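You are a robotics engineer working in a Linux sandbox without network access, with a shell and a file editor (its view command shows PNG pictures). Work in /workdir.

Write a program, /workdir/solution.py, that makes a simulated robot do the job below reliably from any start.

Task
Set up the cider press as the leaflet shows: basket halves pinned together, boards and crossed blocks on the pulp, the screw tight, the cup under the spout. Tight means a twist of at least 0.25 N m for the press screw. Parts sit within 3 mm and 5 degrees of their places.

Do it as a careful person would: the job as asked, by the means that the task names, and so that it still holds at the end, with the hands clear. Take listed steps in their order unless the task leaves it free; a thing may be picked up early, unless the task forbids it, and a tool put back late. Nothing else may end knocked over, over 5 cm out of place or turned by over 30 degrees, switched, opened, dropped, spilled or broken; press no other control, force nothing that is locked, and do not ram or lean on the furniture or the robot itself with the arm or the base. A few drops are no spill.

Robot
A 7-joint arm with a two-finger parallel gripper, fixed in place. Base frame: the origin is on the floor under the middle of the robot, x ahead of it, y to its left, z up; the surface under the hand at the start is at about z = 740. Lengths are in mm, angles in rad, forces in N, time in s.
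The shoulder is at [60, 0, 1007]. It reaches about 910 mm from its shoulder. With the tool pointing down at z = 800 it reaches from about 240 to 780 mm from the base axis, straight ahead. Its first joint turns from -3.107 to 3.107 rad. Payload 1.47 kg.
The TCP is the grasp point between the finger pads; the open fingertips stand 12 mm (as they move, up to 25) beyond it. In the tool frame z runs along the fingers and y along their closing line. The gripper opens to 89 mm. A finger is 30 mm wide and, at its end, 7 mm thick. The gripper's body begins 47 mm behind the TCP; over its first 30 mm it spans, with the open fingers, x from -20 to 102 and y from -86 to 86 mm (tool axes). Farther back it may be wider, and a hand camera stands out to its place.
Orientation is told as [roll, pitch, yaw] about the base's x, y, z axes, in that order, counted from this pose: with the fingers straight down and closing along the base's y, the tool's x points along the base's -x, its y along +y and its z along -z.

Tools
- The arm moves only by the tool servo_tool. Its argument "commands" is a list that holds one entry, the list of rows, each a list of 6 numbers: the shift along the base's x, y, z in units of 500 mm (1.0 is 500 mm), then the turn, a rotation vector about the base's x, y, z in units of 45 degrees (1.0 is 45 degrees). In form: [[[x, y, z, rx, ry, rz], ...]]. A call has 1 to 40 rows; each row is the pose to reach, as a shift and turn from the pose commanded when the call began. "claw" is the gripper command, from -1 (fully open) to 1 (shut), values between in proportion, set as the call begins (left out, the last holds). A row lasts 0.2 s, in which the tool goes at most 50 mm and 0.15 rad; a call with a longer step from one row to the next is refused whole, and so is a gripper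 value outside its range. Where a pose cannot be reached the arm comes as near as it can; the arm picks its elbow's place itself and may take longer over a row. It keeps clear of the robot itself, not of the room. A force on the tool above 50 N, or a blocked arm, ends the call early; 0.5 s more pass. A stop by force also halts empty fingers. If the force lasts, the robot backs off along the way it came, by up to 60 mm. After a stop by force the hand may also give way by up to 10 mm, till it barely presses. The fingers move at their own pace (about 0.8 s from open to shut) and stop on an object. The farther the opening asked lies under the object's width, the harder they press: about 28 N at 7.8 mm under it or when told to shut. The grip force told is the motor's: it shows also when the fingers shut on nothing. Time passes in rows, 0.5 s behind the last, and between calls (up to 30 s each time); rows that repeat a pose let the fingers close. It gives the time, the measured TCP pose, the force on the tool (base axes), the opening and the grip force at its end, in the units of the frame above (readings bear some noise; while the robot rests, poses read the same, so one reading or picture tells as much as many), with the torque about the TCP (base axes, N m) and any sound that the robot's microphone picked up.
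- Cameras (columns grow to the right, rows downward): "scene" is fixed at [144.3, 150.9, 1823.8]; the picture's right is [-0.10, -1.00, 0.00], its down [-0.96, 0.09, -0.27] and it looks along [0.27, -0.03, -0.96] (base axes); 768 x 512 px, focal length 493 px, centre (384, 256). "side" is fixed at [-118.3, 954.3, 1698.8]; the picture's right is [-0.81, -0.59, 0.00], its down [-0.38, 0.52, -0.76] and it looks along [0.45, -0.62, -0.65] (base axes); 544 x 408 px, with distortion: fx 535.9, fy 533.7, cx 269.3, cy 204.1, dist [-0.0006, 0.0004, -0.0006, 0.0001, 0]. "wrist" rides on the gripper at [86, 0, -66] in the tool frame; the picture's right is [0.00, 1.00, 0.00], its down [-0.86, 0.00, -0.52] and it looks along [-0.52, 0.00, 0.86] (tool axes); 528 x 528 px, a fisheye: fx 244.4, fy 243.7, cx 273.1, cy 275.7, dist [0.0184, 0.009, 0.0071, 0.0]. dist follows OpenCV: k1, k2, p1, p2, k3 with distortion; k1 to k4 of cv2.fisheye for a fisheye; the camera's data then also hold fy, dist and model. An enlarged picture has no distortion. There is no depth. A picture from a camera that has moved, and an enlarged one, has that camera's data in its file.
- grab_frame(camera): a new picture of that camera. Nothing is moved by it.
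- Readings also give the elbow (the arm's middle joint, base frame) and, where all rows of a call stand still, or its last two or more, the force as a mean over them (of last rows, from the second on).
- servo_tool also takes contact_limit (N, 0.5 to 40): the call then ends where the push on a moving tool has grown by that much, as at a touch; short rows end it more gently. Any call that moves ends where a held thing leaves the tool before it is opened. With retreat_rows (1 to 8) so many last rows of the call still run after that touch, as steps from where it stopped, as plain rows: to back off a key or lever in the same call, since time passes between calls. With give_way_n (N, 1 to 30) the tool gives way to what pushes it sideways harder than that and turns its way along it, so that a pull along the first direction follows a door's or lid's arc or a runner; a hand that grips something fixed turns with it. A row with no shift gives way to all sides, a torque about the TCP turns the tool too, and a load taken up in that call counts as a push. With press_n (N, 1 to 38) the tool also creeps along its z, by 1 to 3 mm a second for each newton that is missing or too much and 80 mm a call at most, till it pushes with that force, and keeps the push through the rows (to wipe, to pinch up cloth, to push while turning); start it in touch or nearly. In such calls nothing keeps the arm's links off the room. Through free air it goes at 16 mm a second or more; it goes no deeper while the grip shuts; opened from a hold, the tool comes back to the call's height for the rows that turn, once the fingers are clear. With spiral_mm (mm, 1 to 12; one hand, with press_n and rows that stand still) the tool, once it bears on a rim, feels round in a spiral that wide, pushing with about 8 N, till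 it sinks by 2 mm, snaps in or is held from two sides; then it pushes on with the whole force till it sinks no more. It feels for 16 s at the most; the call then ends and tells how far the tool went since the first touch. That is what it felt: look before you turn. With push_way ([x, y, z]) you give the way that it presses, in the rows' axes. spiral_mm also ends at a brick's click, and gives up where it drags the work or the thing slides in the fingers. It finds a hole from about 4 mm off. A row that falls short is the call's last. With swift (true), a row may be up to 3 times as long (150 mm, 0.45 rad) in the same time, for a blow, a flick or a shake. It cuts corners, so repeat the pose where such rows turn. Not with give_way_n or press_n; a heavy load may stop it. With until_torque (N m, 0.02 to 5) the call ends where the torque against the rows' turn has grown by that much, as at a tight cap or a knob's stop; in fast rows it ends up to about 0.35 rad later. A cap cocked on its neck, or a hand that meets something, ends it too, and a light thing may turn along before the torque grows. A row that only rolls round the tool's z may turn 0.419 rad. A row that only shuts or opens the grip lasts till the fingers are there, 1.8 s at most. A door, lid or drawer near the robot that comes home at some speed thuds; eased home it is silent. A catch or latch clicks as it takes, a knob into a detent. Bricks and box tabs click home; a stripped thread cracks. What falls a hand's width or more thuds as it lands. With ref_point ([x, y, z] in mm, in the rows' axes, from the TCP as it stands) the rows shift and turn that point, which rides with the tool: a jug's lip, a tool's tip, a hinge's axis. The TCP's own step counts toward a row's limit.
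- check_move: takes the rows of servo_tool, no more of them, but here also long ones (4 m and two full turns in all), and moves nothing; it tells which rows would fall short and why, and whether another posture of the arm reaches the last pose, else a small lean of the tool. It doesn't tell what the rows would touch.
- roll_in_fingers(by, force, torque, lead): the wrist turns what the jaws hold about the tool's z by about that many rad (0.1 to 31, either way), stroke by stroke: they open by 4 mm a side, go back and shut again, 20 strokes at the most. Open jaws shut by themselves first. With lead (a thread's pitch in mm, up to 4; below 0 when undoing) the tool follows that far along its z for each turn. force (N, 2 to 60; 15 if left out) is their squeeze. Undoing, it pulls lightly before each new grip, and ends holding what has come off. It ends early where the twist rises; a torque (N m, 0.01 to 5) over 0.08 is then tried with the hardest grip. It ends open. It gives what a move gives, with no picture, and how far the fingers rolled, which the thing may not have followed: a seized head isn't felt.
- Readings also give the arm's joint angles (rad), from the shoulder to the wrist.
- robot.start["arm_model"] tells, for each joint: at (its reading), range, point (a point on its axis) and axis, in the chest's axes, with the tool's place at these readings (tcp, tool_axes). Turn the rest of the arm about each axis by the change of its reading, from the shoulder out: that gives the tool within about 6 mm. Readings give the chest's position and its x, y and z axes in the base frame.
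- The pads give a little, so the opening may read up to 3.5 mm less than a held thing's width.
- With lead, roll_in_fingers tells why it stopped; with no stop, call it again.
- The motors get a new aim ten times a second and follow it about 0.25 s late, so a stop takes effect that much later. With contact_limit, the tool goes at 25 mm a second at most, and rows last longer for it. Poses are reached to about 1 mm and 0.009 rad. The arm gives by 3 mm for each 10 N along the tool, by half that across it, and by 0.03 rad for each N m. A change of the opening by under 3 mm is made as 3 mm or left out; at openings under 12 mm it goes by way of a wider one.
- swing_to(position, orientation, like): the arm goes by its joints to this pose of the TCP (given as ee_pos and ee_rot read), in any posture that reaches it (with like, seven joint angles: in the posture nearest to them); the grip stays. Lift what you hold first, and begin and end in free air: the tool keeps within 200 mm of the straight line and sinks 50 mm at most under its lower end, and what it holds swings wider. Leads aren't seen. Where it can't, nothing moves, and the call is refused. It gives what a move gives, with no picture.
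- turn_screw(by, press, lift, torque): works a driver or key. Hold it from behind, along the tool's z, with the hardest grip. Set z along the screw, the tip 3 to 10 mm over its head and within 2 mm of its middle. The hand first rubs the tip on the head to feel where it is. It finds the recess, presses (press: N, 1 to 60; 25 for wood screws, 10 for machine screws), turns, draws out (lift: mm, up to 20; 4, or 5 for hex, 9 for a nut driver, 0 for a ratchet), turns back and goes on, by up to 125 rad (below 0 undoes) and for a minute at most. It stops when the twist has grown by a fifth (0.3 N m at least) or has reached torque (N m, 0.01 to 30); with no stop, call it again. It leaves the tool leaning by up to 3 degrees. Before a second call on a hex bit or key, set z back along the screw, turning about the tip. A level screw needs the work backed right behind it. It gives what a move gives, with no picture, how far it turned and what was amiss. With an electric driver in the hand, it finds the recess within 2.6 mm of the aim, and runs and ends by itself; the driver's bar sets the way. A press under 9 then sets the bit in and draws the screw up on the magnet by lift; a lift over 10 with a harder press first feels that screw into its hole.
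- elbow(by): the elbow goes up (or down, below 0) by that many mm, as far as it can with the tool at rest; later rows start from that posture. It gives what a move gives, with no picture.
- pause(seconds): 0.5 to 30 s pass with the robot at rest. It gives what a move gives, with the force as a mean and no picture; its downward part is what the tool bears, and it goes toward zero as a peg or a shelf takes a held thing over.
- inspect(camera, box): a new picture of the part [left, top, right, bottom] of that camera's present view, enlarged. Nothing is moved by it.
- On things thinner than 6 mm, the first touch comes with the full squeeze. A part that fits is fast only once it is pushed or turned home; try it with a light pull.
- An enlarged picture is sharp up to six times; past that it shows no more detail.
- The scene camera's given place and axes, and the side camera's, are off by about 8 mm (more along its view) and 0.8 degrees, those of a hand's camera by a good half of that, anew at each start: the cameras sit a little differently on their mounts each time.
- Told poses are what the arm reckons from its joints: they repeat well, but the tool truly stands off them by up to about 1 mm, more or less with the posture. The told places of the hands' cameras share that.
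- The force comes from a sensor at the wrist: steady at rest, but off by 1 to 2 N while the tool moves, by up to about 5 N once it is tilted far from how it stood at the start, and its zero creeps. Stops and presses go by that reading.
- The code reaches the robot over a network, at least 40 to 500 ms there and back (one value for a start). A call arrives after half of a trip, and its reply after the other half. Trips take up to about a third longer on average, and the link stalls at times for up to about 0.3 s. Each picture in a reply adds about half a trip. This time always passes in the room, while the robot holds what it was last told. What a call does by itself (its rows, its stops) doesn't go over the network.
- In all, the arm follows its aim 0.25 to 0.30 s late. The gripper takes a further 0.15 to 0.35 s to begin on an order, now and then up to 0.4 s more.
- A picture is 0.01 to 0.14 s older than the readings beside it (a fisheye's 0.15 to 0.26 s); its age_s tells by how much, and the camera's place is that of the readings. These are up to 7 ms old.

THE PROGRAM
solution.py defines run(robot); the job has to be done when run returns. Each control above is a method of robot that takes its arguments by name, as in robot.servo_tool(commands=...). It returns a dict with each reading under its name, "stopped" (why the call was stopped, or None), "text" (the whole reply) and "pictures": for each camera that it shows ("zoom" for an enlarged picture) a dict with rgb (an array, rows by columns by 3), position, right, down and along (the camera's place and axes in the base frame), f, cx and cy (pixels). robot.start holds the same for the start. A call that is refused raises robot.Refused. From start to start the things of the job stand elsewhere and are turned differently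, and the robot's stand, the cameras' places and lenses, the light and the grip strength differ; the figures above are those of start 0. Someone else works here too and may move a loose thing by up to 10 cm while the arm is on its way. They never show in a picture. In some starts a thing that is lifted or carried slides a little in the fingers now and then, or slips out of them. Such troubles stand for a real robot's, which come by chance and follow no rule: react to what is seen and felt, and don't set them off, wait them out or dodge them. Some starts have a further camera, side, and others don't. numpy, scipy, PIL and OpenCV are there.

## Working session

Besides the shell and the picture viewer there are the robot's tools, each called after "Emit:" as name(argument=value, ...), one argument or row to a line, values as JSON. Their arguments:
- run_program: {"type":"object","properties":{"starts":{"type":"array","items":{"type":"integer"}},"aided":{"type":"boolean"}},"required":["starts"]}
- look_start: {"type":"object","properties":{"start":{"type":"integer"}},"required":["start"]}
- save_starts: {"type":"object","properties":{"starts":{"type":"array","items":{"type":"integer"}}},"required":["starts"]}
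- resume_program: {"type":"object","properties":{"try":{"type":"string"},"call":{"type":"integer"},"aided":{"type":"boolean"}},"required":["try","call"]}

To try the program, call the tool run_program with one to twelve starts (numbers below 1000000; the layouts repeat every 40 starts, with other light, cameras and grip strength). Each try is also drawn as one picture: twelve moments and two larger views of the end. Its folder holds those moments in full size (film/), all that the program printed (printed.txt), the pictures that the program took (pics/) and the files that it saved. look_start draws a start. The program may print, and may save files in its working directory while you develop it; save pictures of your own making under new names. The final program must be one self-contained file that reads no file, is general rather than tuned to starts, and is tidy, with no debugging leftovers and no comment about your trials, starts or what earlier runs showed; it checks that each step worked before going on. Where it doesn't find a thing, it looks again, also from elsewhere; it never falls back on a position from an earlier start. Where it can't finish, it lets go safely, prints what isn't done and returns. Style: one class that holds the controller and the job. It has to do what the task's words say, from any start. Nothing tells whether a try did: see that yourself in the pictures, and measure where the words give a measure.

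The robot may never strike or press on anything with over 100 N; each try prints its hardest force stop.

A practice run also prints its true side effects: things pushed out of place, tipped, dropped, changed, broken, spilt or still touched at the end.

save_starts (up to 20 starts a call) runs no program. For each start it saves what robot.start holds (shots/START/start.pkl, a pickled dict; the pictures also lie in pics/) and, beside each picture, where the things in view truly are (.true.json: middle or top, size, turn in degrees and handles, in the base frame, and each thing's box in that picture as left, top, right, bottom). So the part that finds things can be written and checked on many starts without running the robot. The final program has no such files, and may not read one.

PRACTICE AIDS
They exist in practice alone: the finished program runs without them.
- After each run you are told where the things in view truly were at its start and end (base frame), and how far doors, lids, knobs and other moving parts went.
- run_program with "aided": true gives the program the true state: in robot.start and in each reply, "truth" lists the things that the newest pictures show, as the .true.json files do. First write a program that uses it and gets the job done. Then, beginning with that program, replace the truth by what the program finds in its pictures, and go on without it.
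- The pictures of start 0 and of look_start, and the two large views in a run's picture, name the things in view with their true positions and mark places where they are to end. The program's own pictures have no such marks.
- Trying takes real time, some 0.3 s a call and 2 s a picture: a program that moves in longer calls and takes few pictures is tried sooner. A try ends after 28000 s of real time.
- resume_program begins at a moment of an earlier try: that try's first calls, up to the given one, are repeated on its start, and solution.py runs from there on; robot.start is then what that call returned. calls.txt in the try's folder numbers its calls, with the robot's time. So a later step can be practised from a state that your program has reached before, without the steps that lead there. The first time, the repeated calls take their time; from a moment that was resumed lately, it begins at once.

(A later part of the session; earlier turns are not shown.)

```bash
cd /workdir; sed -n 420,830p src/5_job.py
```

```text
    def forget(self, things):
        self.things = [t for t in self.things if not among(t, things)]
        for thing in things:
            self.last_seen = thing.pose[:3, 3]
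        for spot in self.spots():
            if among(spot.thing, things):
                spot.thing = None

    def spots(self, kind=None):
        return [spot for name, spots in self.steps for spot in spots if kind in (None, name)]

    def placed(self):
        return [spot.thing for spot in self.spots() if spot.thing]

    def loose(self, kind=None):
        """The things that are neither at a place on the press nor in the hand."""
        return [t for t in self.things if kind in (None, t.kind) and not among(t, [self.held, *self.placed()])]

    def spot_missing(self, view, point):
        """Looks in the view just taken for the missing things; each has to pass in the enlarged tiles."""
        for kind in self.missing():
            rough = [self.refit(kind, pose, [view], 7) for pose in self.candidates(kind, view, point)]
            for guess in sorted(rough, key=lambda guess: -guess.quality * (0.4 + 0.6 * guess.alone)):
                thing = Record(kind=kind, pose=guess.pose, eye=view.pose[:3, 3])
                if kind not in self.missing() or guess.quality < 0.25 or not self.in_sight(thing, view):
                    continue
                found = self.refit(kind, guess.pose, self.close_ups(view, thing), 5)
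                cand(Record(kind=kind, pose=found.pose), guess, found)  #D
                if self.vacant(kind, found.pose):
                    self.accept(kind, found, 0.62, thing.eye)

    def accept(self, kind, found, least, eye=None):
        """Takes note of a thing that was seen from the eye, or keeps it as a hunch. What was seen through it was not real."""
        thing = Record(kind=kind, pose=found.pose, eye=eye, doubt=least - likeness(kind, found))
        if thing.doubt < 0:
            solids = obstacle(SHAPES[kind], thing.pose).solids
            self.things = [t for t in self.things
                           if t.eye is None or hidden(apply(t.pose, INSIDES[t.kind]), t.eye, solids).mean() < 0.35]
            self.things.append(thing)
        elif thing.doubt < min(0.17, least - 0.45):
            self.hunches.append(thing)

    def look_again(self):
        """Looks from closer by at the doubtful sightings of what is still missing."""
        fresh = sorted((t for t in self.hunches if t.eye is not None), key=lambda thing: thing.doubt)
        self.hunches = [t for t in self.hunches if t.eye is None]
        for thing in fresh:
            if thing.kind in self.missing() and self.vacant(thing.kind, thing.pose):
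                self.travel(self.vantage(apply(thing.pose, MIDDLES[thing.kind]), pi, 0.15, 300))
                found = self.refit(thing.kind, thing.pose, [self.look(thing)], 6, rise=0.5)
                dbg("   again", thing.kind, thing.doubt, found.quality, found.edges, err(Record(kind=thing.kind, pose=found.pose)))  #D
                found.pose = settled(thing.kind, found.pose)
                self.accept(thing.kind, found, 0.6)

    def follow_hunches(self):
        """Takes the best of the doubtful sightings for what is still missing after a search."""
        self.look_again()
        hunches, self.hunches = self.hunches, []
        for thing in sorted(hunches, key=lambda thing: thing.doubt):
            if thing.kind in self.missing() and self.vacant(thing.kind, thing.pose):
                dbg("   hunch", thing.kind, thing.doubt, err(thing))  #D
                self.things.append(thing)
        for thing in self.things:
            thing.eye = None
        dbg("missing", self.missing())  #D

    def search(self, point, yaw):
        """Looks down at that part of the bench for things that have gone and for missing ones that stand upright."""
        self.travel(self.vantage(point, yaw, 0, 450))
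        view = self.picture()
        self.check_loose(view, point, 330)
        self.spot_missing(view, point)
        return view

    def lookouts(self):
        """Points on the bench to look down at, each with the turn of the hand to do it in."""
        middle, left = self.stand.pose[:3, 3], np.cross(Z, self.ahead)
        return [(middle + x * self.ahead + y * left, yaw) for x, y, yaw in (
            (-70, 200, -pi / 2), (-70, -200, pi / 2), (-200, 0, pi / 2), (-150, 330, -pi / 2), (-150, -330, pi / 2),
            (80, 250, pi), (80, -250, pi), (-100, 150, pi / 2), (-100, -150, -pi / 2))]

    def remember(self, name, view):
        """Keeps a view, to tell later what has changed."""
        self.earlier[name] = Record(tool=view.told @ inv(CAMERA_MOUNT), edges=edge_map(view),
                                    poses=[thing.pose for thing in [self.stand, *self.things]])

    def identify(self, kind, views, point):
        """The best fit for a thing of that kind that lies in any way on something at the point."""
        form, others, starts = SHAPES[kind], self.solids(shift(*point)), []
        bare = shape(form.edges, form.solids, form.shafts, form.skin[form.skin[:, 3] != NOT_WOOD], form.corners)
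        for up in directions(kind):
            rest = shift(z=point[2] - BENCH_Z) @ resting(kind, up)
            starts += [pose @ rest for pose in sightings(moved(rest, bare), views[0], point, 45, cell=3, count=2)]
        fits = [fit(form, pose, views, others, ANYHOW, 9) for pose in starts]
        for count, reach in ((12, 9), (6, 6), (6, 3), (0, 0)):
            fits.sort(key=lambda found: (0.25 - found.quality) * np.sqrt(found.count))
            starts = [found.pose for found in fits[:count]]
            starts += [pose @ change for pose in starts[:2] for change in LOOKALIKES.get(kind, [])]
            fits += [fit(form, pose, views, others, ANYHOW, reach) for pose in starts]
        return next((found for found in fits if found.count > 60 * len(views) and self.vacant(kind, found.pose)), None)

    def examine(self, points):
        """Looks from several sides for missing things that may lie anyhow, on something at one of the points."""
        middle, views = max(points, key=lambda point: point[2]) + 15 * Z, []
        around = np.vstack([point + list(product((-85, 85), (-85, 85), (0, 40))) for point in points])
        for yaw, slant in ((pi / 2, 0), (1.0, 0.6), (-1.0, 0.6), (pi, 0.6), (2.1, 0.5), (-2.1, 0.5)):
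            tool = self.vantage(middle, yaw, slant, 320)
            blocked = hidden(middle[None], (tool @ CAMERA_MOUNT)[:3, 3], self.solids(shift(*middle)))[0]
            if not views or len(views) < 4 and not blocked:
                self.travel(tool)
                views.append(self.look_at(around))
        for kind, point in product(self.missing(), points):
            if kind in self.missing() and (found := self.identify(kind, views, point)):
                dbg("   identify", kind, len(views), np.rint(point - BENCH_Z * Z), found.quality, *([found.count, six(found.pose), err(Record(kind=kind, pose=found.pose))] if found.quality else []))  #D
                found.pose = settled(kind, found.pose)
                self.accept(kind, found, 0.56 if kind in ("pin", "screw") else 0.7)

    def perches(self, ground, eye):
        """The points on the line from a point of the bench to the eye at which a thing could lie."""
        line = [ground + (eye - ground) * (BENCH_Z + z - ground[2]) / (eye - ground)[2] for z in (6, 30, 88, 165, 192, 215)]
        solids = self.solids(shift(*ground))
        return [point for point in line if point is line[0] or solids and depth_outside(point[None], solids)[0] < 25]

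    def on_bench(self, ground):
        """Whether that point belongs to the part of the bench that the arm can work on."""
        return 200 < norm((ground - self.base)[:2]) < 900 and ground @ self.ahead > self.front

    def changes(self, earlier):
        """Goes back to where an earlier view was taken. Tells how plainly and where something new may lie there."""
        self.travel(earlier.tool)
        view = self.picture()
        self.check_loose(view, view.pose[:3, 3], 330)
        self.spot_missing(view, np.r_[view.pose[:2, 3], BENCH_Z])
        shifted = [t for t in [self.stand, *self.things] if min(displacement(t, pose) for pose in earlier.poses) > 2]
        self.look_again()
        return [(merit, ground, view.pose[:3, 3]) for merit, ground in novelties(view, earlier.edges, map(extent, shifted))
                if self.on_bench(ground)][:4]

    def find_missing(self, near):
        """Looks for the missing things: near that point, where something has changed, and over the whole bench."""
        if near is not None and self.missing():
            ground = np.r_[near[:2], BENCH_Z]
            self.search(ground, np.copysign(pi / 2, (self.stand.pose[:3, 3] - near) @ np.cross(Z, self.ahead)))
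            self.look_again()
            if self.missing():
                self.examine(self.perches(ground, ground + Z))
        changes, seen = [], []
        for earlier in self.earlier.values():
            if self.missing():
                changes += self.changes(earlier)
        for _, ground, eye in sorted(changes, key=lambda change: -change[0]):
            if self.missing() and len(seen) < 8 and all(norm(ground - point) > 40 for point in seen):
                seen.append(ground)
                self.examine(self.perches(ground, eye))
        for lookout in self.lookouts():
            if self.missing():
                self.search(*lookout)
        self.follow_hunches()

    def survey(self):
        """Finds the stand, the camera's true place, the furniture and all parts."""
        if not self.find_stand([view_of(p) for name, p in self.robot.start["pictures"].items() if name != "side"]):
            for bearing in (0.0, 0.8, -0.5, 1.4):
                self.travel(self.vantage(apply(turn(bearing * Z), [500, 0, BENCH_Z]), pi / 2, 0, 480))
                if self.find_stand([self.picture()]):
                    break
            else:
                raise Setback("the press stand was not found")
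        for _ in range(3):
            self.travel(self.vantage(self.stand.pose[:3, 3], pi / 2, 0, 470))
            wide = self.picture()
            self.find_stand([wide])
            self.find_furniture(wide)
            close = [self.look(self.stand)]
            for yaw, slant, distance in ((1.0, 0.6, 300), (pi, 0.6, 300), (-1.0, 0.6, 300), (-pi / 2, 0, 330)):
                self.travel(self.vantage(apply(self.stand.pose, [0, 0, 100]), yaw, slant, distance))
                close.append(self.look(self.stand))
            if self.calibrate(close):
                break
        wide.pose = wide.told @ self.correction
        self.find_furniture(wide)
        self.remember("press", wide)
        for number, lookout in enumerate(self.lookouts()):
            if number < 2 or self.missing():
                self.remember(number, self.search(*lookout))
            if number:
                self.look_again()
        self.follow_hunches()
        self.mark_work_area()
        self.plan_ahead()

    def mark_work_area(self):
        """The part of the bench that the press's things span, and the border beyond which other things lie."""
        points = np.vstack([apply(t.pose, SHAPES[t.kind].edges[::5, :3]) for t in [self.stand, *self.things]
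                            if t.kind != "screw"])
        self.work_area = solid(points[:, :2], 0, 2000).solids[0]
        left = np.cross(Z, self.ahead)
        self.border = np.r_[left, -10 - (points @ left).max()]
        self.front = (points @ self.ahead).min() - 100

    def fit_stand(self, view):
        found = fit(SHAPES["stand"], self.stand.pose, [view], self.solids(self.stand.pose, [self.stand]), reach=5)
        dbg("   press", round(found.quality, 2), found.count, six(inv(self.stand.pose) @ found.pose))  #D
        return found

    def check_stand(self, view):
        """Where the view shows the stand, which has to be where it was thought to be."""
        found = self.fit_stand(view)
        if found.count > 120 and (found.quality < 0.4 or displacement(self.stand, found.pose) > 5):
            raise Setback("the press is not where it was")
        return found.pose

    def follow_stand(self, wide):
        """Finds the stand again where it has been pushed, and moves what is on it along."""
        found = self.fit_stand(wide)
        if found.quality < 0.4 or displacement(self.stand, found.pose) > 4 or not self.placed():
            starts = sightings(SHAPES["stand"], wide, self.stand.pose[:3, 3], 150, cell=4, count=2)
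            found = self.best_fit(SHAPES["stand"], [self.stand.pose, *starts], [wide], reach=8)
            found = fit(SHAPES["stand"], found.pose, [self.look(Record(kind="stand", pose=found.pose))])
            if found.quality > 0.35 and displacement(self.stand, found.pose) > 3 * bool(self.placed()):
                change = found.pose @ inv(self.stand.pose)
                for thing in [self.stand, *self.placed()]:
                    thing.pose = change @ thing.pose

    def review(self):
        """Looks down on the press, and measures against the stand where each part on it lies."""
        self.set_opening(88)
        self.travel(self.vantage(self.stand.pose[:3, 3] - 20 * self.ahead, pi, 0, 450))
        wide = self.picture()
        self.follow_stand(wide)
        view = self.look(self.stand, *self.placed())
        view.pose = self.stand.pose @ inv(self.check_stand(view)) @ view.pose
        for step, (kind, spots) in enumerate(self.steps):
            for thing in [spot.thing for spot in spots if spot.thing]:
                found = self.refit(kind, thing.pose, [view], 4, [thing])
                if step >= self.begun() or found.quality < .5 or displacement(thing, found.pose) > 1.5: dbg("   review", kind, round(found.quality, 2), found.count, six(inv(thing.pose) @ found.pose), err(Record(kind=kind, pose=found.pose)))  #D
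                if found.quality > 0.45 and found.count > 40:
                    thing.pose = found.pose
                elif found.count > 40 and step >= self.begun() and kind != "screw":
                    self.track_askew(thing, view)
        if not self.missing():
            self.remember("press", wide)

    def track_askew(self, thing, view):
        """Fits a thing that has not come down flat at its place."""
        found = fit(SHAPES[thing.kind], thing.pose, [view], self.solids(thing.pose, [thing]), ANYHOW, 11)
        dbg("   askew", thing.kind, found.quality, six(inv(thing.pose) @ found.pose))  #D
        if found.quality < 0.65:
            self.forget([thing])
            raise Setback(f"the {thing.kind} is not in its place")
        thing.pose = found.pose

    def track(self, thing, view, reach=6.0, rise=0.02):
        """Fits a resting thing anew. Tells how far it lies from where it was thought to be."""
        found = self.refit(thing.kind, thing.pose, [view], reach, [thing], rise)
        dbg("   track", thing.kind, round(found.edges, 2), round(found.colour, 2), found.count, six(inv(thing.pose) @ found.pose))  #D
        if likeness(thing.kind, found) < 0.4:
            self.forget([thing])
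            raise Setback(f"the {thing.kind} is not where it was")
        change, thing.pose = displacement(thing, found.pose), found.pose
        return change

    def between_pads(self):
        """The middle of the pads' contact."""
        return apply(self.tool, [0, 0, fingertip(self.gap) - 7])

    def track_gripped(self, thing):
        """Fits a thing that the fingers have just shut on. They roll a toppled basket half onto two of its staves."""
        view, pads = self.look(thing), shift(*self.between_pads())
        if thing.kind == "basket half" and toppled(thing):
            starts = [pads @ turn(angle * thing.pose[:3, 2]) @ inv(pads) @ thing.pose for angle in (0, -0.15, 0.15)]
            thing.pose = self.best_fit(SHAPES[thing.kind], starts, [view], play=ROLLED, frame=pads).pose
        self.track(thing, view, 6, 1.0 if toppled(thing) else 0.02)

    def track_held(self):
        """Follows the held thing where it has slid down between the pads or swung about their middle."""
        thing = self.held
        view = self.look(thing)
        thing.pose, closing = self.tool @ thing.in_hand, self.tool[:3, 1]
        across = unit(np.cross(closing, Z))
        frame = pose_of(np.c_[across, closing, np.cross(across, closing)], self.between_pads())
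        play = IN_FINGERS * {"basket half": [1, 1, 1, 3, 1, 2], "pin": [1, 1, 1, 1, 3, 1]}.get(thing.kind, 1)
        found = fit(SHAPES[thing.kind], thing.pose, [view], (), play, 6, frame)
        dbg("   held", round(found.edges, 2), round(found.colour, 2), found.count, six(inv(self.tool) @ found.pose @ inv(thing.in_hand)), self.gap, hand_err(self, found.pose))  #D
        if found.quality > 0.35 and displacement(thing, found.pose) > 1:
            thing.pose, thing.in_hand = found.pose, inv(self.tool) @ found.pose

    # ------------------------------------------------------------ taking and placing

    def grip_costs(self, grips, paths, gaps, obstacles, limit):
        """What each grip costs on its path of tool poses: inf out of reach or without room.

        Room is checked in the order of the cost so far, and only up to the limit's number of good grips.
        """
        joints, strain = self.inverse(np.reshape(paths, (-1, 4, 4)))
        joints, strain = joints.reshape(len(paths), -1, 7), strain.reshape(len(paths), -1).max(axis=1) + grips
        body = np.array(paths) @ HAND_BODY.T
        beyond, height = self.border @ body, body[..., 2, :] - BENCH_Z
        strain += 4 * ((beyond > 0) & (height < np.minimum(25 + 0.7 * beyond, 80))).any(axis=(1, 2))
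        costs = np.full(len(paths), np.inf)
        for k in np.argsort(strain)[:np.isfinite(strain).sum()]:
            room = self.room(joints[k], gaps[k], obstacles).min(axis=0)
            if room.min() > 0.3:
                costs[k] = strain[k] + np.sum(2 * ramp(room, 3.5, 0) + 0.3 * ramp(room, 25, 5))
                if np.isfinite(costs).sum() >= limit:
                    break
        return costs

    def way_out(self, thing):
        """The offsets by which a thing is lifted."""
        local = apply(inv(self.stand.pose), thing.pose[:3, 3])
        if thing.kind == "cup" and upright(thing.pose) and norm(local - [135, 0, 16]) < 25:
            return min(self.ways_in("cup"), key=lambda ways: ways[0] @ self.ahead)[::-1]
        return np.array([Z * (60 if upright(thing.pose) and thing.kind in ("pin", "screw") else 35)])

    def ways_in(self, kind, spot=None):
        """The ways by which a thing can come to the spot, each as offsets from it."""
        ways = np.array([WAY_IN[kind]] + CUP_FROM_THE_SIDE * (kind == "cup"))
        ways = ways @ (self.stand.pose @ spot.pose if kind == "board" else self.stand.pose)[:3, :3].T
        for half in self.spots("basket half"):
            if kind == "board" and half.thing and half.pose[0, 0] * spot.pose[0, 0] > 0:
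                ways[:, :-1, :2] += (half.thing.pose - self.stand.pose)[:2, 3]  # past the rim, where that stands
        return ways

    def take_costs(self, thing, grips, obstacles, limit=np.inf):
        """What each grip costs for taking the thing; one that has failed before costs more."""
        tools = [thing.pose @ grip.tool for grip in grips]
        paths = [[tool, tool @ shift(z=-35), tool @ shift(z=-70), shift(*self.way_out(thing)[-1]) @ tool]
                 for tool in tools]
        costs = [grip.cost + flat_view(tool)
                 + sum(kind == thing.kind and norm(failed - grip.tool) < 3 for kind, failed in self.failed_grips)
                 for grip, tool in zip(grips, tools)]
        return self.grip_costs(costs, paths, [g.opening for g in grips], obstacles, limit)

    def best_put(self, thing, grips, costs, targets, ways, spot=None):
        """Of the grips at these costs and the target poses, the best pair for setting the thing down."""
        outward = (targets[0][:3, 3] - self.base) * [1, 1, 0]
        if spot and thing.kind in ("board", "block", "disc") and norm(outward) > 600:  # leaned, it gets farther out
            targets = [leaned(thing.kind, target, lean * np.cross(unit(outward), Z))
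                       for lean in (0, 0.03, 0.06) for target in targets]
        targets = np.array(targets)
        tools = targets @ np.array([grip.tool for grip in grips])[:, None]
        costs = costs[:, None] + 3 * np.arccos(np.clip(targets[:, 2, 2], -1, 1)) * (thing.kind != "screw")
        costs[(tools[..., 2, :3] @ HAND_OUTLINE.T).min(axis=2) + tools[..., 2, 3] < BENCH_Z] = np.inf
        costs += flat_view(tools) * toppled(thing)
        if thing.kind == "basket half":  # let go while tipped, it has to swing upright between the fingers
            costs += 15 * np.abs(tools[..., 2, 1]) * ((targets[:, 2, 2] > 0.8) & (targets[:, 2, 2] < 0.999))
        if spot and thing.kind == "pin":  # from over the basket the camera does not see the eyes
            costs += 4 * (norm((tools @ CAMERA_MOUNT - self.stand.pose)[..., :2, 3], axis=-1) < 60)
        pairs = np.transpose(np.unravel_index(np.argsort(costs, axis=None), costs.shape))
        pairs = pairs[:np.isfinite(costs).sum()]
        if not len(pairs):
            return Record(cost=np.inf)
        hands = [[grips[k].opening, *np.rint(50 * tools[k, n].ravel())] for k, n in pairs]
        pairs = pairs[np.sort(np.unique(hands, axis=0, return_index=True)[1])[:2400]]
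        paths = [[shift(*way) @ tools[k, n] for way in [0 * Z, 45 * Z, *ways[:2]]] for k, n in pairs]
        if spot and thing.kind == "pin":
            for path, (k, n) in zip(paths, pairs):
                path += [targets[n] @ shift(z=z) @ turn(-prong_side(grips[k]) * PIN_LEAN * X) @ grips[k].tool
                         for z in (25, 40)]
        totals = self.grip_costs(costs[tuple(pairs.T)], paths, [grips[k].opening - 3 for k, _ in pairs],
                                 self.obstacles(thing), 25)
        k, n = pairs[np.argmin(totals)]
        return Record(cost=totals.min(), thing=thing, grip=grips[k], target=targets[n], ways=ways, spot=spot)

    def plans(self, thing, spots, obstacles=None):
        """For each spot on the press, the best way to bring the thing there in one grip."""
        grips = grips_of(thing)
        costs = self.take_costs(thing, grips, obstacles or self.obstacles())
        plans = []
        for spot in spots:
            targets = [self.stand.pose @ spot.pose @ spin for spin in spins(SYMMETRY[thing.kind])]
            options = (self.best_put(thing, grips, costs, targets, ways, spot) for ways in self.ways_in(thing.kind, spot))
            plans.append(next((plan for plan in options if np.isfinite(plan.cost)), Record(cost=np.inf)))
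        return plans

    def place_for(self, thing, spot):
        """The pose at the spot that is the nearest for the thing."""
        target = self.stand.pose @ spot.pose
        if thing.kind in ROUND + ("screw",):
            return target @ turn(untwist(inv(target) @ thing.pose)[5] * Z)
        return min((target @ spin for spin in spins(SYMMETRY[thing.kind])), key=lambda pose: displacement(thing, pose))

    def sits_at(self, thing, spot):
        """Whether the thing is at the spot, or only needs a nudge."""
        pose = self.place_for(thing, spot)
        return (displacement(thing, pose) < (5.5 if thing.kind == "pin" else 12) and apart(thing.pose, pose)[1] < 0.2
                and thing.pose[2, 2] > 0.997)

    def is_off(self, spot):
        """Whether the thing at the spot lies so far from its very place that it should be set right."""
        thing, pose = spot.thing, self.place_for(spot.thing, spot)
        if thing.kind == "pin":
            return norm((thing.pose - pose)[:3, 3]) > TOLERANCE or apart(thing.pose, pose)[1] > radians(3.2)
        return displacement(thing, pose) > TOLERANCE

    def nudge(self, spot):
        """A plan that lifts the thing at the spot a little and sets it right."""
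        thing, grips = spot.thing, grips_of(spot.thing)
        costs = self.take_costs(thing, grips, self.obstacles())
        return self.best_put(thing, grips, costs, [self.place_for(thing, spot)], np.array([4 * Z]), spot)

    def built_up(self, kind):
        """The obstacles that the press will be when a thing of that kind has its turn."""
        last = max(k for k, step in enumerate(self.steps) if step[0] == kind)
        return [obstacle(SHAPES[name], self.stand.pose @ spot.pose) for name, spots in self.steps[:last] for spot in spots]

    def stopover(self, thing):
        """A plan that sets the thing down on a free part of the bench, from where one grip gets it to a spot."""
        grips, others, rests = grips_of(thing), self.obstacles(thing), ways_to_rest(thing)
```

```bash
cd /workdir; sed -n 830,1217p src/5_job.py
```

```text
        grips, others, rests = grips_of(thing), self.obstacles(thing), ways_to_rest(thing)
        costs = self.take_costs(thing, grips, self.obstacles())
        if np.isinf(costs.min()) and not toppled(thing):
            grips = grips_of(thing, anyhow=True)
            costs = self.take_costs(thing, grips, self.obstacles())
        points = apply(rests[0], SHAPES[thing.kind].edges[:, :3])
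        middle = (points.min(axis=0) + points.max(axis=0)) / 2 * [1, 1, 0]
        later = others + self.built_up(thing.kind) + ([obstacle(SHAPES["stand"], self.nearer.pose)] if self.nearer else [])
        spots = [spot for spot in self.spots(thing.kind) if not spot.thing][-2:]
        grid = np.array([[x, y, BENCH_Z + 10] for x in range(-300, 800, 20) for y in range(-600, 900, 20)])
        grid = grid[depth_outside(grid, [self.work_area]) < -20]
        space = depth_outside(grid, [s for body in later[1:] for s in body.solids]) - norm((points - middle)[:, :2], axis=1).max()
        merit = np.minimum(space, 60) - 0.2 * np.abs(norm((grid - self.base)[:, :2], axis=1) - 450)
        merit += 0.3 * np.minimum(norm(grid - self.stand.pose[:3, 3], axis=1), 300)
        merit[space < 6] = -np.inf
        for _ in range(4):
            if np.isinf(merit.max()) or np.isinf(costs.min()):
                break
            centre = grid[np.argmax(merit)]
            merit[norm(grid - centre, axis=1) < 70] = -np.inf
            options = []
            for spin in spins(8 if SYMMETRY[thing.kind] < 3 or thing.kind == "screw" or toppled(thing) else 1):
                site = shift(*centre[:2], BENCH_Z) @ spin @ shift(*-middle)
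                there = Record(kind=thing.kind, pose=site @ rests[0])
                plan = self.best_put(thing, grips, costs, [site @ rest for rest in rests], [40 * Z, 12 * Z])
                if np.isfinite(plan.cost):
                    onward = self.plans(there, spots, later + [obstacle(SHAPES[thing.kind], there.pose)])
                    plan.onward = min(option.cost for option in onward)
                    plan.cost += plan.onward
                    options.append(plan)
            best = min(options, key=lambda plan: plan.cost, default=Record(cost=np.inf))
            if np.isfinite(best.cost):
                return best
        return Record(cost=np.inf)

    def choose(self, kind, spots):
        """The next move toward filling the spots: of the best assignment, the harder half first.

        What has fallen on the press is cleared away first, and what has toppled is stood up; a pin needs no standing up.
        """
        loose = self.loose(kind)
        if len(loose) < len(spots):
            raise Setback(f"a {kind} was not found")
        loose = [t for t in loose if norm((t.pose - self.stand.pose)[:2, 3]) < 105] or loose
        for thing in loose:
            if toppled(thing) and kind != "pin" and np.isfinite((plan := self.stopover(thing)).cost):
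                return plan
        table = [self.plans(thing, spots) for thing in loose]
        options = [[table[row][column] for column, row in enumerate(rows)]
                   for rows in permutations(range(len(loose)), len(spots))] or [[plan] for row in table for plan in row]
        best = min(options, key=lambda plans: sum(min(plan.cost, 20) for plan in plans))
        direct = [plan for plan in best if np.isfinite(plan.cost)]
        if direct:
            plan = max(direct, key=lambda plan: plan.cost)
            detour = self.stopover(plan.thing) if kind == "basket half" and plan.grip.cost > 2.5 else Record(cost=np.inf)
            return detour if np.isfinite(detour.cost) and detour.onward < plan.cost - 1.5 else plan
        neighbours = [t for t in self.loose() if not among(t, loose) and t.kind != "rack" and
                      any(clearance(t, thing) < 45 for thing in loose)]
        for thing in loose + sorted(neighbours, key=lambda t: min(clearance(t, thing) for thing in loose)):
            if not (thing.kind == "pin" and upright(thing.pose)) and np.isfinite((plan := self.stopover(thing)).cost):
                return plan
        self.forget(loose)
        raise Setback(f"no grip was found for the {kind}")

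    def walled_in(self, thing):
        """Whether the press, once built up, will leave no good grip on the thing."""
        obstacles = self.furniture + [obstacle(SHAPES[t.kind], t.pose) for t in (self.stand, thing)]
        return self.take_costs(thing, grips_of(thing), obstacles + self.built_up(thing.kind), 10).min() > 6

    def plan_ahead(self):
        """Decides whether the stand has to come nearer, and which parts have to be moved before the work begins."""
        inward = (self.base - self.stand.pose[:3, 3]) * [1, 1, 0]
        self.in_the_way = [t for t in self.things if t.kind in dict(self.steps[2:]) and self.walled_in(t)]
        if norm(inward) > UPRIGHT_REACH:
            self.nearer = Record(kind="stand", pose=shift(*46 * unit(inward)) @ self.stand.pose)
            self.in_the_way += [t for t in self.things if t.kind not in ("rack", "pin") and clearance(t, self.nearer) < 14]

    def draw_stand_in(self):
        """Draws the stand a little nearer by the rim of its tray, so that an upright hand can reach the screw."""
        way, self.nearer = shift(*(self.nearer.pose - self.stand.pose)[:3, 3]), None
        toward = np.arctan2(*(way[:3, 3] @ self.stand.pose[:3, :3])[1::-1])
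        grips = [self.stand.pose @ turn(a * Z) @ shift(100.3, 0, 91) @ turn(0.3 * Y) @ grip.tool
                 for a in toward + radians([0, -20, 20, -35, 35]) for grip in pinches(0 * Z, pi / 2, 4, -3, [0], plays=[10])]
        costs = self.grip_costs(np.arange(len(grips)) / 4, [[shift(z=40) @ grip, grip] for grip in grips],
                                [16] * len(grips), self.obstacles(), len(grips))
        dbg("   pull", costs)  #D
        if np.isinf(costs.min()):
            return
        grip = grips[np.argmin(costs)]
        self.set_opening(16)
        self.travel(shift(z=40) @ grip)
        self.check_stand(self.picture())
        if self.line(grip, 8, contact_limit=6):
            self.set_opening(-1)
            self.line(way @ grip, 4, contact_limit=40)
            dbg("   drawn", self.force, self.gap)  #D
            self.stand.pose = shift(*(self.tool - grip)[:2, 3]) @ self.stand.pose
            self.set_opening(16)
        self.line(shift(z=40) @ self.tool, 10)
        self.review()

    def take(self, plan):
        thing, grip = plan.thing, plan.grip
        nudging = plan.nudging = plan.spot and plan.spot.thing is thing
        self.set_opening(grip.opening)
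        was = thing.pose

        def before_grip(back):
            return thing.pose @ inv(idle_turn(thing, was)) @ grip.tool @ shift(z=-back)

        if not nudging:
            self.travel(self.with_room(shift(z=max(0, BENCH_Z + 165 - before_grip(70)[2, 3])) @ before_grip(70), 0))
            if not self.check_loose(self.picture(), was[:3, 3], 220) or displacement(thing, was) > 8:
                raise Setback(f"something has been moved near the {thing.kind}")
        self.travel(before_grip(70))
        for back in (35, 0):
            if self.track(thing, self.look(thing), 5) > 8:
                raise Setback(f"the {thing.kind} has been moved")
            if not self.line(before_grip(back), 8, contact_limit=6):
                raise Setback(f"the fingers met something on their way to the {thing.kind}")
        if nudging:
            self.track(thing, self.look(thing), 3)
            plan.target = thing.pose @ inv(was) @ plan.target
        self.set_opening(-1)
        if abs(self.gap - grip.width + 1.5) > 4.5:
            raise Setback(f"the fingers missed the {thing.kind}")
        self.track_gripped(thing)
        plan.target = plan.target @ idle_turn(thing, was)
        ways = plan.ways if nudging else self.way_out(thing)
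        thing.way_back = Record(thing=thing, grip=grip, target=thing.pose, ways=ways[::-1], spot=None)
        self.held, thing.grip_gap, thing.in_hand = thing, self.gap, inv(self.tool) @ thing.pose
        dbg("   bias", self.gap, err(thing), hand_err(self, thing.pose, True))  #D
        if nudging:
            plan.spot.thing = None
        if not self.carry([shift(*way) @ thing.pose for way in ways], 10, 15):
            raise Setback(f"the {thing.kind} did not come up")

    def carry(self, poses, step, limit):
        """Takes the held thing through these poses, as far as it gets without a touch."""
        tools = [self.tool, *[pose @ inv(self.held.in_hand) for pose in poses]]
        return self.follow(paced(tools, step) + tools[-1:], contact_limit=limit)

    def lower(self, plan, attempt):
        """Brings the held thing in along its way and down onto its place."""
        aside = (self.stand.pose @ plan.spot.pose)[:3, :3] @ SEARCH[attempt] if plan.spot else 0
        poses = [shift(*way + aside) @ plan.target for way in [*plan.ways, -0.8 * Z]]
        second = min(1, len(plan.ways) - 1)
        self.carry(poses[second:second + 1], 8, 5)
        self.track_held()
        self.carry(poses[second:], 2, 3.5)

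    def tip_in(self, plan, attempt):
        """Tips a basket half, so that its middle comes down well inside the lugs and its ends pass over the ribs.

        Then it is drawn out against the lugs, which centre it, and set upright.
        """
        def tipped(outward, height, lean):
            return plan.target @ shift(72 + outward, 0, height) @ turn(lean * Y) @ shift(-72)

        aside = shift(*1.5 * SEARCH[attempt])
        self.carry([shift(z=8) @ plan.thing.pose, tipped(0, 15, HALF_LEAN)], 5, 6)
        if self.carry([pose @ aside for pose in (tipped(-3, 12, HALF_LEAN), tipped(-3, 1, HALF_LEAN))], 2, 6) \
                or (plan.thing.pose - tipped(0, 4, HALF_LEAN))[2, 3] < 0:
            self.carry([tipped(3, 1, HALF_LEAN) @ aside], 2, 5)
            self.carry([tipped(2.5, 1, 0) @ aside, tipped(0, 1, 0) @ aside, tipped(0, -0.8, 0) @ aside], 2, 5)
        dbg("   tipped", six(inv(plan.target) @ plan.thing.pose))  #D

    def insert_pin(self, plan, attempt):
        """Leans the pin, so that the prong under the camera goes in first and draws its eye to the right distance.

        Once it is down, the pin is moved to its very place within the play of the eyes.
        """
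        target, near, pin = plan.target, prong_side(plan.grip), plan.thing
        lifted = shift(z=max(0, 38 + (target - pin.pose)[2, 3])) @ pin.pose
        self.carry([lifted, target @ shift(*-26 * unit((plan.grip.tool @ CAMERA_MOUNT)[:2, 3]), 42)], 8, 5)
        self.track_held()
        view = self.look_at(apply(target, list(product((-22, 22), (-34, 34), (-31, 22)))))
        eyes = []
        for half in (spot.thing for spot in self.spots("basket half")):
            eye = min(EYES, key=lambda eye: norm(apply(half.pose, eye) - target[:3, 3]))
            found = fit(SHAPES[half.kind], half.pose, [view], self.solids(half.pose, [half]), AT_JOINT, 3,
                        shift(*apply(half.pose, eye)))
            dbg("   half", round(found.edges, 2), round(found.colour, 2), found.count, apply(found.pose, eye) - apply(half.pose, eye))  #D
            eyes.append(apply(inv(target) @ (found.pose if found.quality > 0.4 else half.pose), eye))
        back, front = sorted(eyes, key=lambda eye: eye[1])
        plan.target = target @ shift(*(back + front)[:2] / 2) @ turn(np.arctan2(*(front - back)[:2] * [-1, 1]) * Z)
        half_span = norm(front - back) / 2
        dbg("   eyes", back, front)  #D
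        target = plan.target @ shift(*SEARCH[attempt] * 0.8)

        def prong(side, height, lean):
            return target @ shift(0, side * half_span, height) @ turn(-near * lean * X) @ shift(0, -side * 12, 24)

        if self.carry([prong(near, 12, PIN_LEAN), prong(near, 6, PIN_LEAN)], 8, 4) and \
                self.carry([prong(near, -2, PIN_LEAN), prong(-near, 24 * np.sin(PIN_LEAN) - 2, PIN_LEAN),
                            prong(-near, -2, 0), prong(-near, -5, 0)], 1.5, 4):
            self.carry([prong(-near, -25.5, 0) @ shift(y=near * np.clip(half_span - 12, -0.5, 0.5))], 3, 6)
        if (pin.pose - target)[2, 3] < 2:
            plan.target = self.place_for(pin, plan.spot)
            self.carry([shift(z=(pin.pose - plan.target)[2, 3] + 0.8) @ plan.target], 1, 6)

    def put(self, plan):
        """Sets the held thing down at its target, and lets go once it is down."""
        thing, start = plan.thing, shift(*plan.ways[0]) @ plan.target
        if displacement(thing, start) > 20:
            self.travel(start @ inv(thing.in_hand))
            self.track_held()
            if plan.spot:
                self.check_stand(self.picture())
        if plan.spot:
            plan.spot.tries += 1
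        inserting = thing.kind if plan.spot and not plan.nudging else None
        for attempt in range(len(SEARCH) if plan.spot else 2):
            if inserting == "pin":
                self.insert_pin(plan, attempt)
            elif inserting == "basket half" and attempt:
                self.tip_in(plan, attempt)
            else:
                self.lower(plan, attempt)
            self.track_held()
            short = (thing.pose - plan.target)[2, 3]
            dbg("   short", round(short, 1), self.force, err(thing))  #D
            if short < (4.5 if thing.kind == "screw" else 3) and displacement(thing, plan.target) < 12:
                break
        else:
            raise Setback(f"the {thing.kind} did not go down into its place")
        self.release(plan.grip.opening - 3)
        rest = self.place_for(thing, plan.spot) if plan.spot else plan.target
        thing.pose = pose_of(rest[:3, :3], [*thing.pose[:2, 3], rest[2, 3]])
        if plan.spot:
            plan.spot.thing = thing
        self.line(shift(z=45) @ self.tool if plan.spot else self.tool @ shift(z=-60), 10)

    def release(self, opening):
        self.held = None
        self.set_opening(opening)

    def carry_out(self, plan):
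        dbg("grip", plan.thing.kind, six(plan.grip.tool @ TOOL_DOWN), plan.grip.opening, plan.cost, "to", six(plan.spot.pose if plan.spot else plan.target), "NUDGE %.1f" % displacement(plan.thing, plan.target) if len(plan.ways) == 1 and plan.thing.kind != "pin" else "")  #D
        self.moves += 1
        if self.moves > 60:
            raise Setback("the parts have been moved too often")
        self.failed_grips.append((plan.thing.kind, plan.grip.tool))
        self.take(plan)
        self.put(plan)
        self.failed_grips.pop()
        if plan.spot:
            self.review()
        else:
            self.track(plan.thing, self.look(plan.thing))

    def tip_height(self, screw):
        """Measures how high the tip of the screw stands on the press."""
        self.track_turned(screw, self.look(screw))
        return (screw.pose - self.stand.pose)[2, 3]

    def track_turned(self, screw, view):
        """Fits the screw on the axis of the press, whatever its height and its turn."""
        starts = [self.stand.pose @ shift(z=z) @ turn(k * pi / 12 * Z) for z in (149, 155, 162) for k in range(4)]
        found = self.best_fit(SHAPES["screw"], starts, [view], others=self.solids(screw.pose, [screw]),
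                              play=np.array([0.5, 0.5, 5, 5e-5, 5e-5, 0.3]), reach=3)
        dbg("   screw", found.quality, six(inv(self.stand.pose) @ found.pose), err(Record(kind="screw", pose=found.pose)))  #D
        if found.quality < 0.45:
            raise Setback("the screw does not stand in the nut")
        screw.pose = found.pose

    def tighten(self, screw):
        """Turns the screw down by its knob until it is tight."""
        axis = self.stand.pose[:3, 3]
        grip = shift(*axis + (106 + fingertip(54)) * Z) @ turn((self.bearing(axis) + pi) * Z) @ TOOL_DOWN
        above = self.within_reach(shift(z=195) @ grip)
        self.set_opening(74)
        self.travel(above)
        if not self.line(shift(z=self.tip_height(screw)) @ grip, 8, contact_limit=5):
            raise Setback("the fingers met something on their way to the knob")
        for _ in range(4):
            reply = self.note(self.robot.roll_in_fingers(by=31, force=20, torque=0.5, lead=3))
            dbg("   roll", reply["stopped"], reply["fingers rolled"], reply["ee_pos"])  #D
            self.opening = self.gap
            if reply["stopped"]:
                break
        self.set_opening(74)
        self.line(pose_of(grip[:3, :3], self.tool[:3, 3]), contact_limit=10)
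        self.line(above, 10)
        self.tight = "torque" in str(reply["stopped"]) and self.tip_height(screw) < TIGHT_TIP + 4
        if not self.tight:
            raise Setback("the screw did not come tight")
        self.review()

    def let_go(self):
        """Lowers the held thing until it touches, and opens the hand."""
        thing = self.held
        self.carry([shift(z=BENCH_Z - 2 - extent(thing)[:, 2].min()) @ thing.pose], 5, 4)
        self.release(self.gap + 10)
        self.forget([thing])

    def back_off(self):
        """Frees the hand after a setback: puts what it holds back where it was taken, and draws back."""
        if self.held:
            try:
                self.carry([shift(z=20) @ self.held.pose], 8, 10)
                self.put(self.held.way_back)
                return
            except Setback:
                if self.held:
                    self.let_go()
        self.set_opening(min(88, max(self.opening, self.gap + 8 * (self.opening < 0))))
        ways = [-self.tool[:3, 2], Z, unit(self.open_air + 430 * Z - self.tool[:3, 3])]
        tools = [shift(*35 * way) @ self.tool for way in ways]
        room = self.room(self.inverse(tools)[0], self.gap, self.furniture).min(axis=1)
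        self.line(tools[np.argmax(np.minimum(room, 5))], 8, contact_limit=10)
        if self.blocked:
            self.swing(self.with_room(shift(z=130) @ self.tool, 25))

    def begun(self):
        """The number of the last step that has been begun."""
        return max([k for k, (_, spots) in enumerate(self.steps) if any(spot.thing for spot in spots)], default=0)

    def next_step(self):
        """Does the next thing that the leaflet asks for. Tells whether there was any."""
        checkpoint(self)  #D
        while self.in_the_way:
            thing = self.in_the_way.pop()
            if among(thing, self.things) and np.isfinite((plan := self.stopover(thing)).cost):
                self.carry_out(plan)
        if self.nearer:
            self.draw_stand_in()
        for step, (kind, spots) in enumerate(self.steps):
            if step >= self.begun() and not (kind == "screw" and spots[0].thing):
                things = self.loose(kind) + [spot.thing for spot in spots if spot.thing]
                for spot in spots:
                    spot.thing = next((thing for thing in things if self.sits_at(thing, spot)), None)
            for spot in spots:
                if (spot.thing and step >= self.begun() and kind != "screw" and spot.tries < 5 and self.is_off(spot)
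                        and np.isfinite((plan := self.nudge(spot)).cost)):
                    self.carry_out(plan)
                    return True
            if free := [spot for spot in spots if not spot.thing]:
                self.carry_out(self.choose(kind, free))
                return True
            if kind == "screw" and not self.tight:
                self.tighten(spots[0].thing)
                return True
        return False

    def recover(self, again):
        """Gets the hand free and finds out anew where everything is; after another setback, in another order."""
        self.back_off()
        if self.work_area is not None:
            self.set_opening(88)
            self.find_missing(None if again else self.last_seen)
            self.review()

    def undone(self):
        """What the leaflet still asks for."""
        names = [kind for kind, spots in self.steps for spot in spots if not spot.thing]
        return names + ["tightening the screw"] * (not self.tight)

    def run(self):
        setbacks, trouble = Counter(), None
        while setbacks[len(self.undone())] < 6:
            try:
                if trouble:
                    self.recover(setbacks[len(self.undone())] % 2 == 0)
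                if self.work_area is None:
                    self.survey()
                while self.next_step():
                    pass
                print("The cider press is set up.")
                return
            except (Setback, self.robot.Refused) as setback:
                dbg("SETBACK", setback)  #D
                trouble = setback
                setbacks[len(self.undone())] += 2 if "not found" in str(trouble) else 1
        self.give_up(trouble)

    def give_up(self, trouble):
        for step in (self.back_off, lambda: self.travel(self.vantage(self.open_air, pi, 0, 480))):
            try:
                step()
            except (Setback, self.robot.Refused):
                pass
        print(f"Stopped, because {trouble}. Not done: {', '.join(self.undone())}.")


def run(robot):
    debug_run(robot); return  #D
    CiderPress(robot).run()
```

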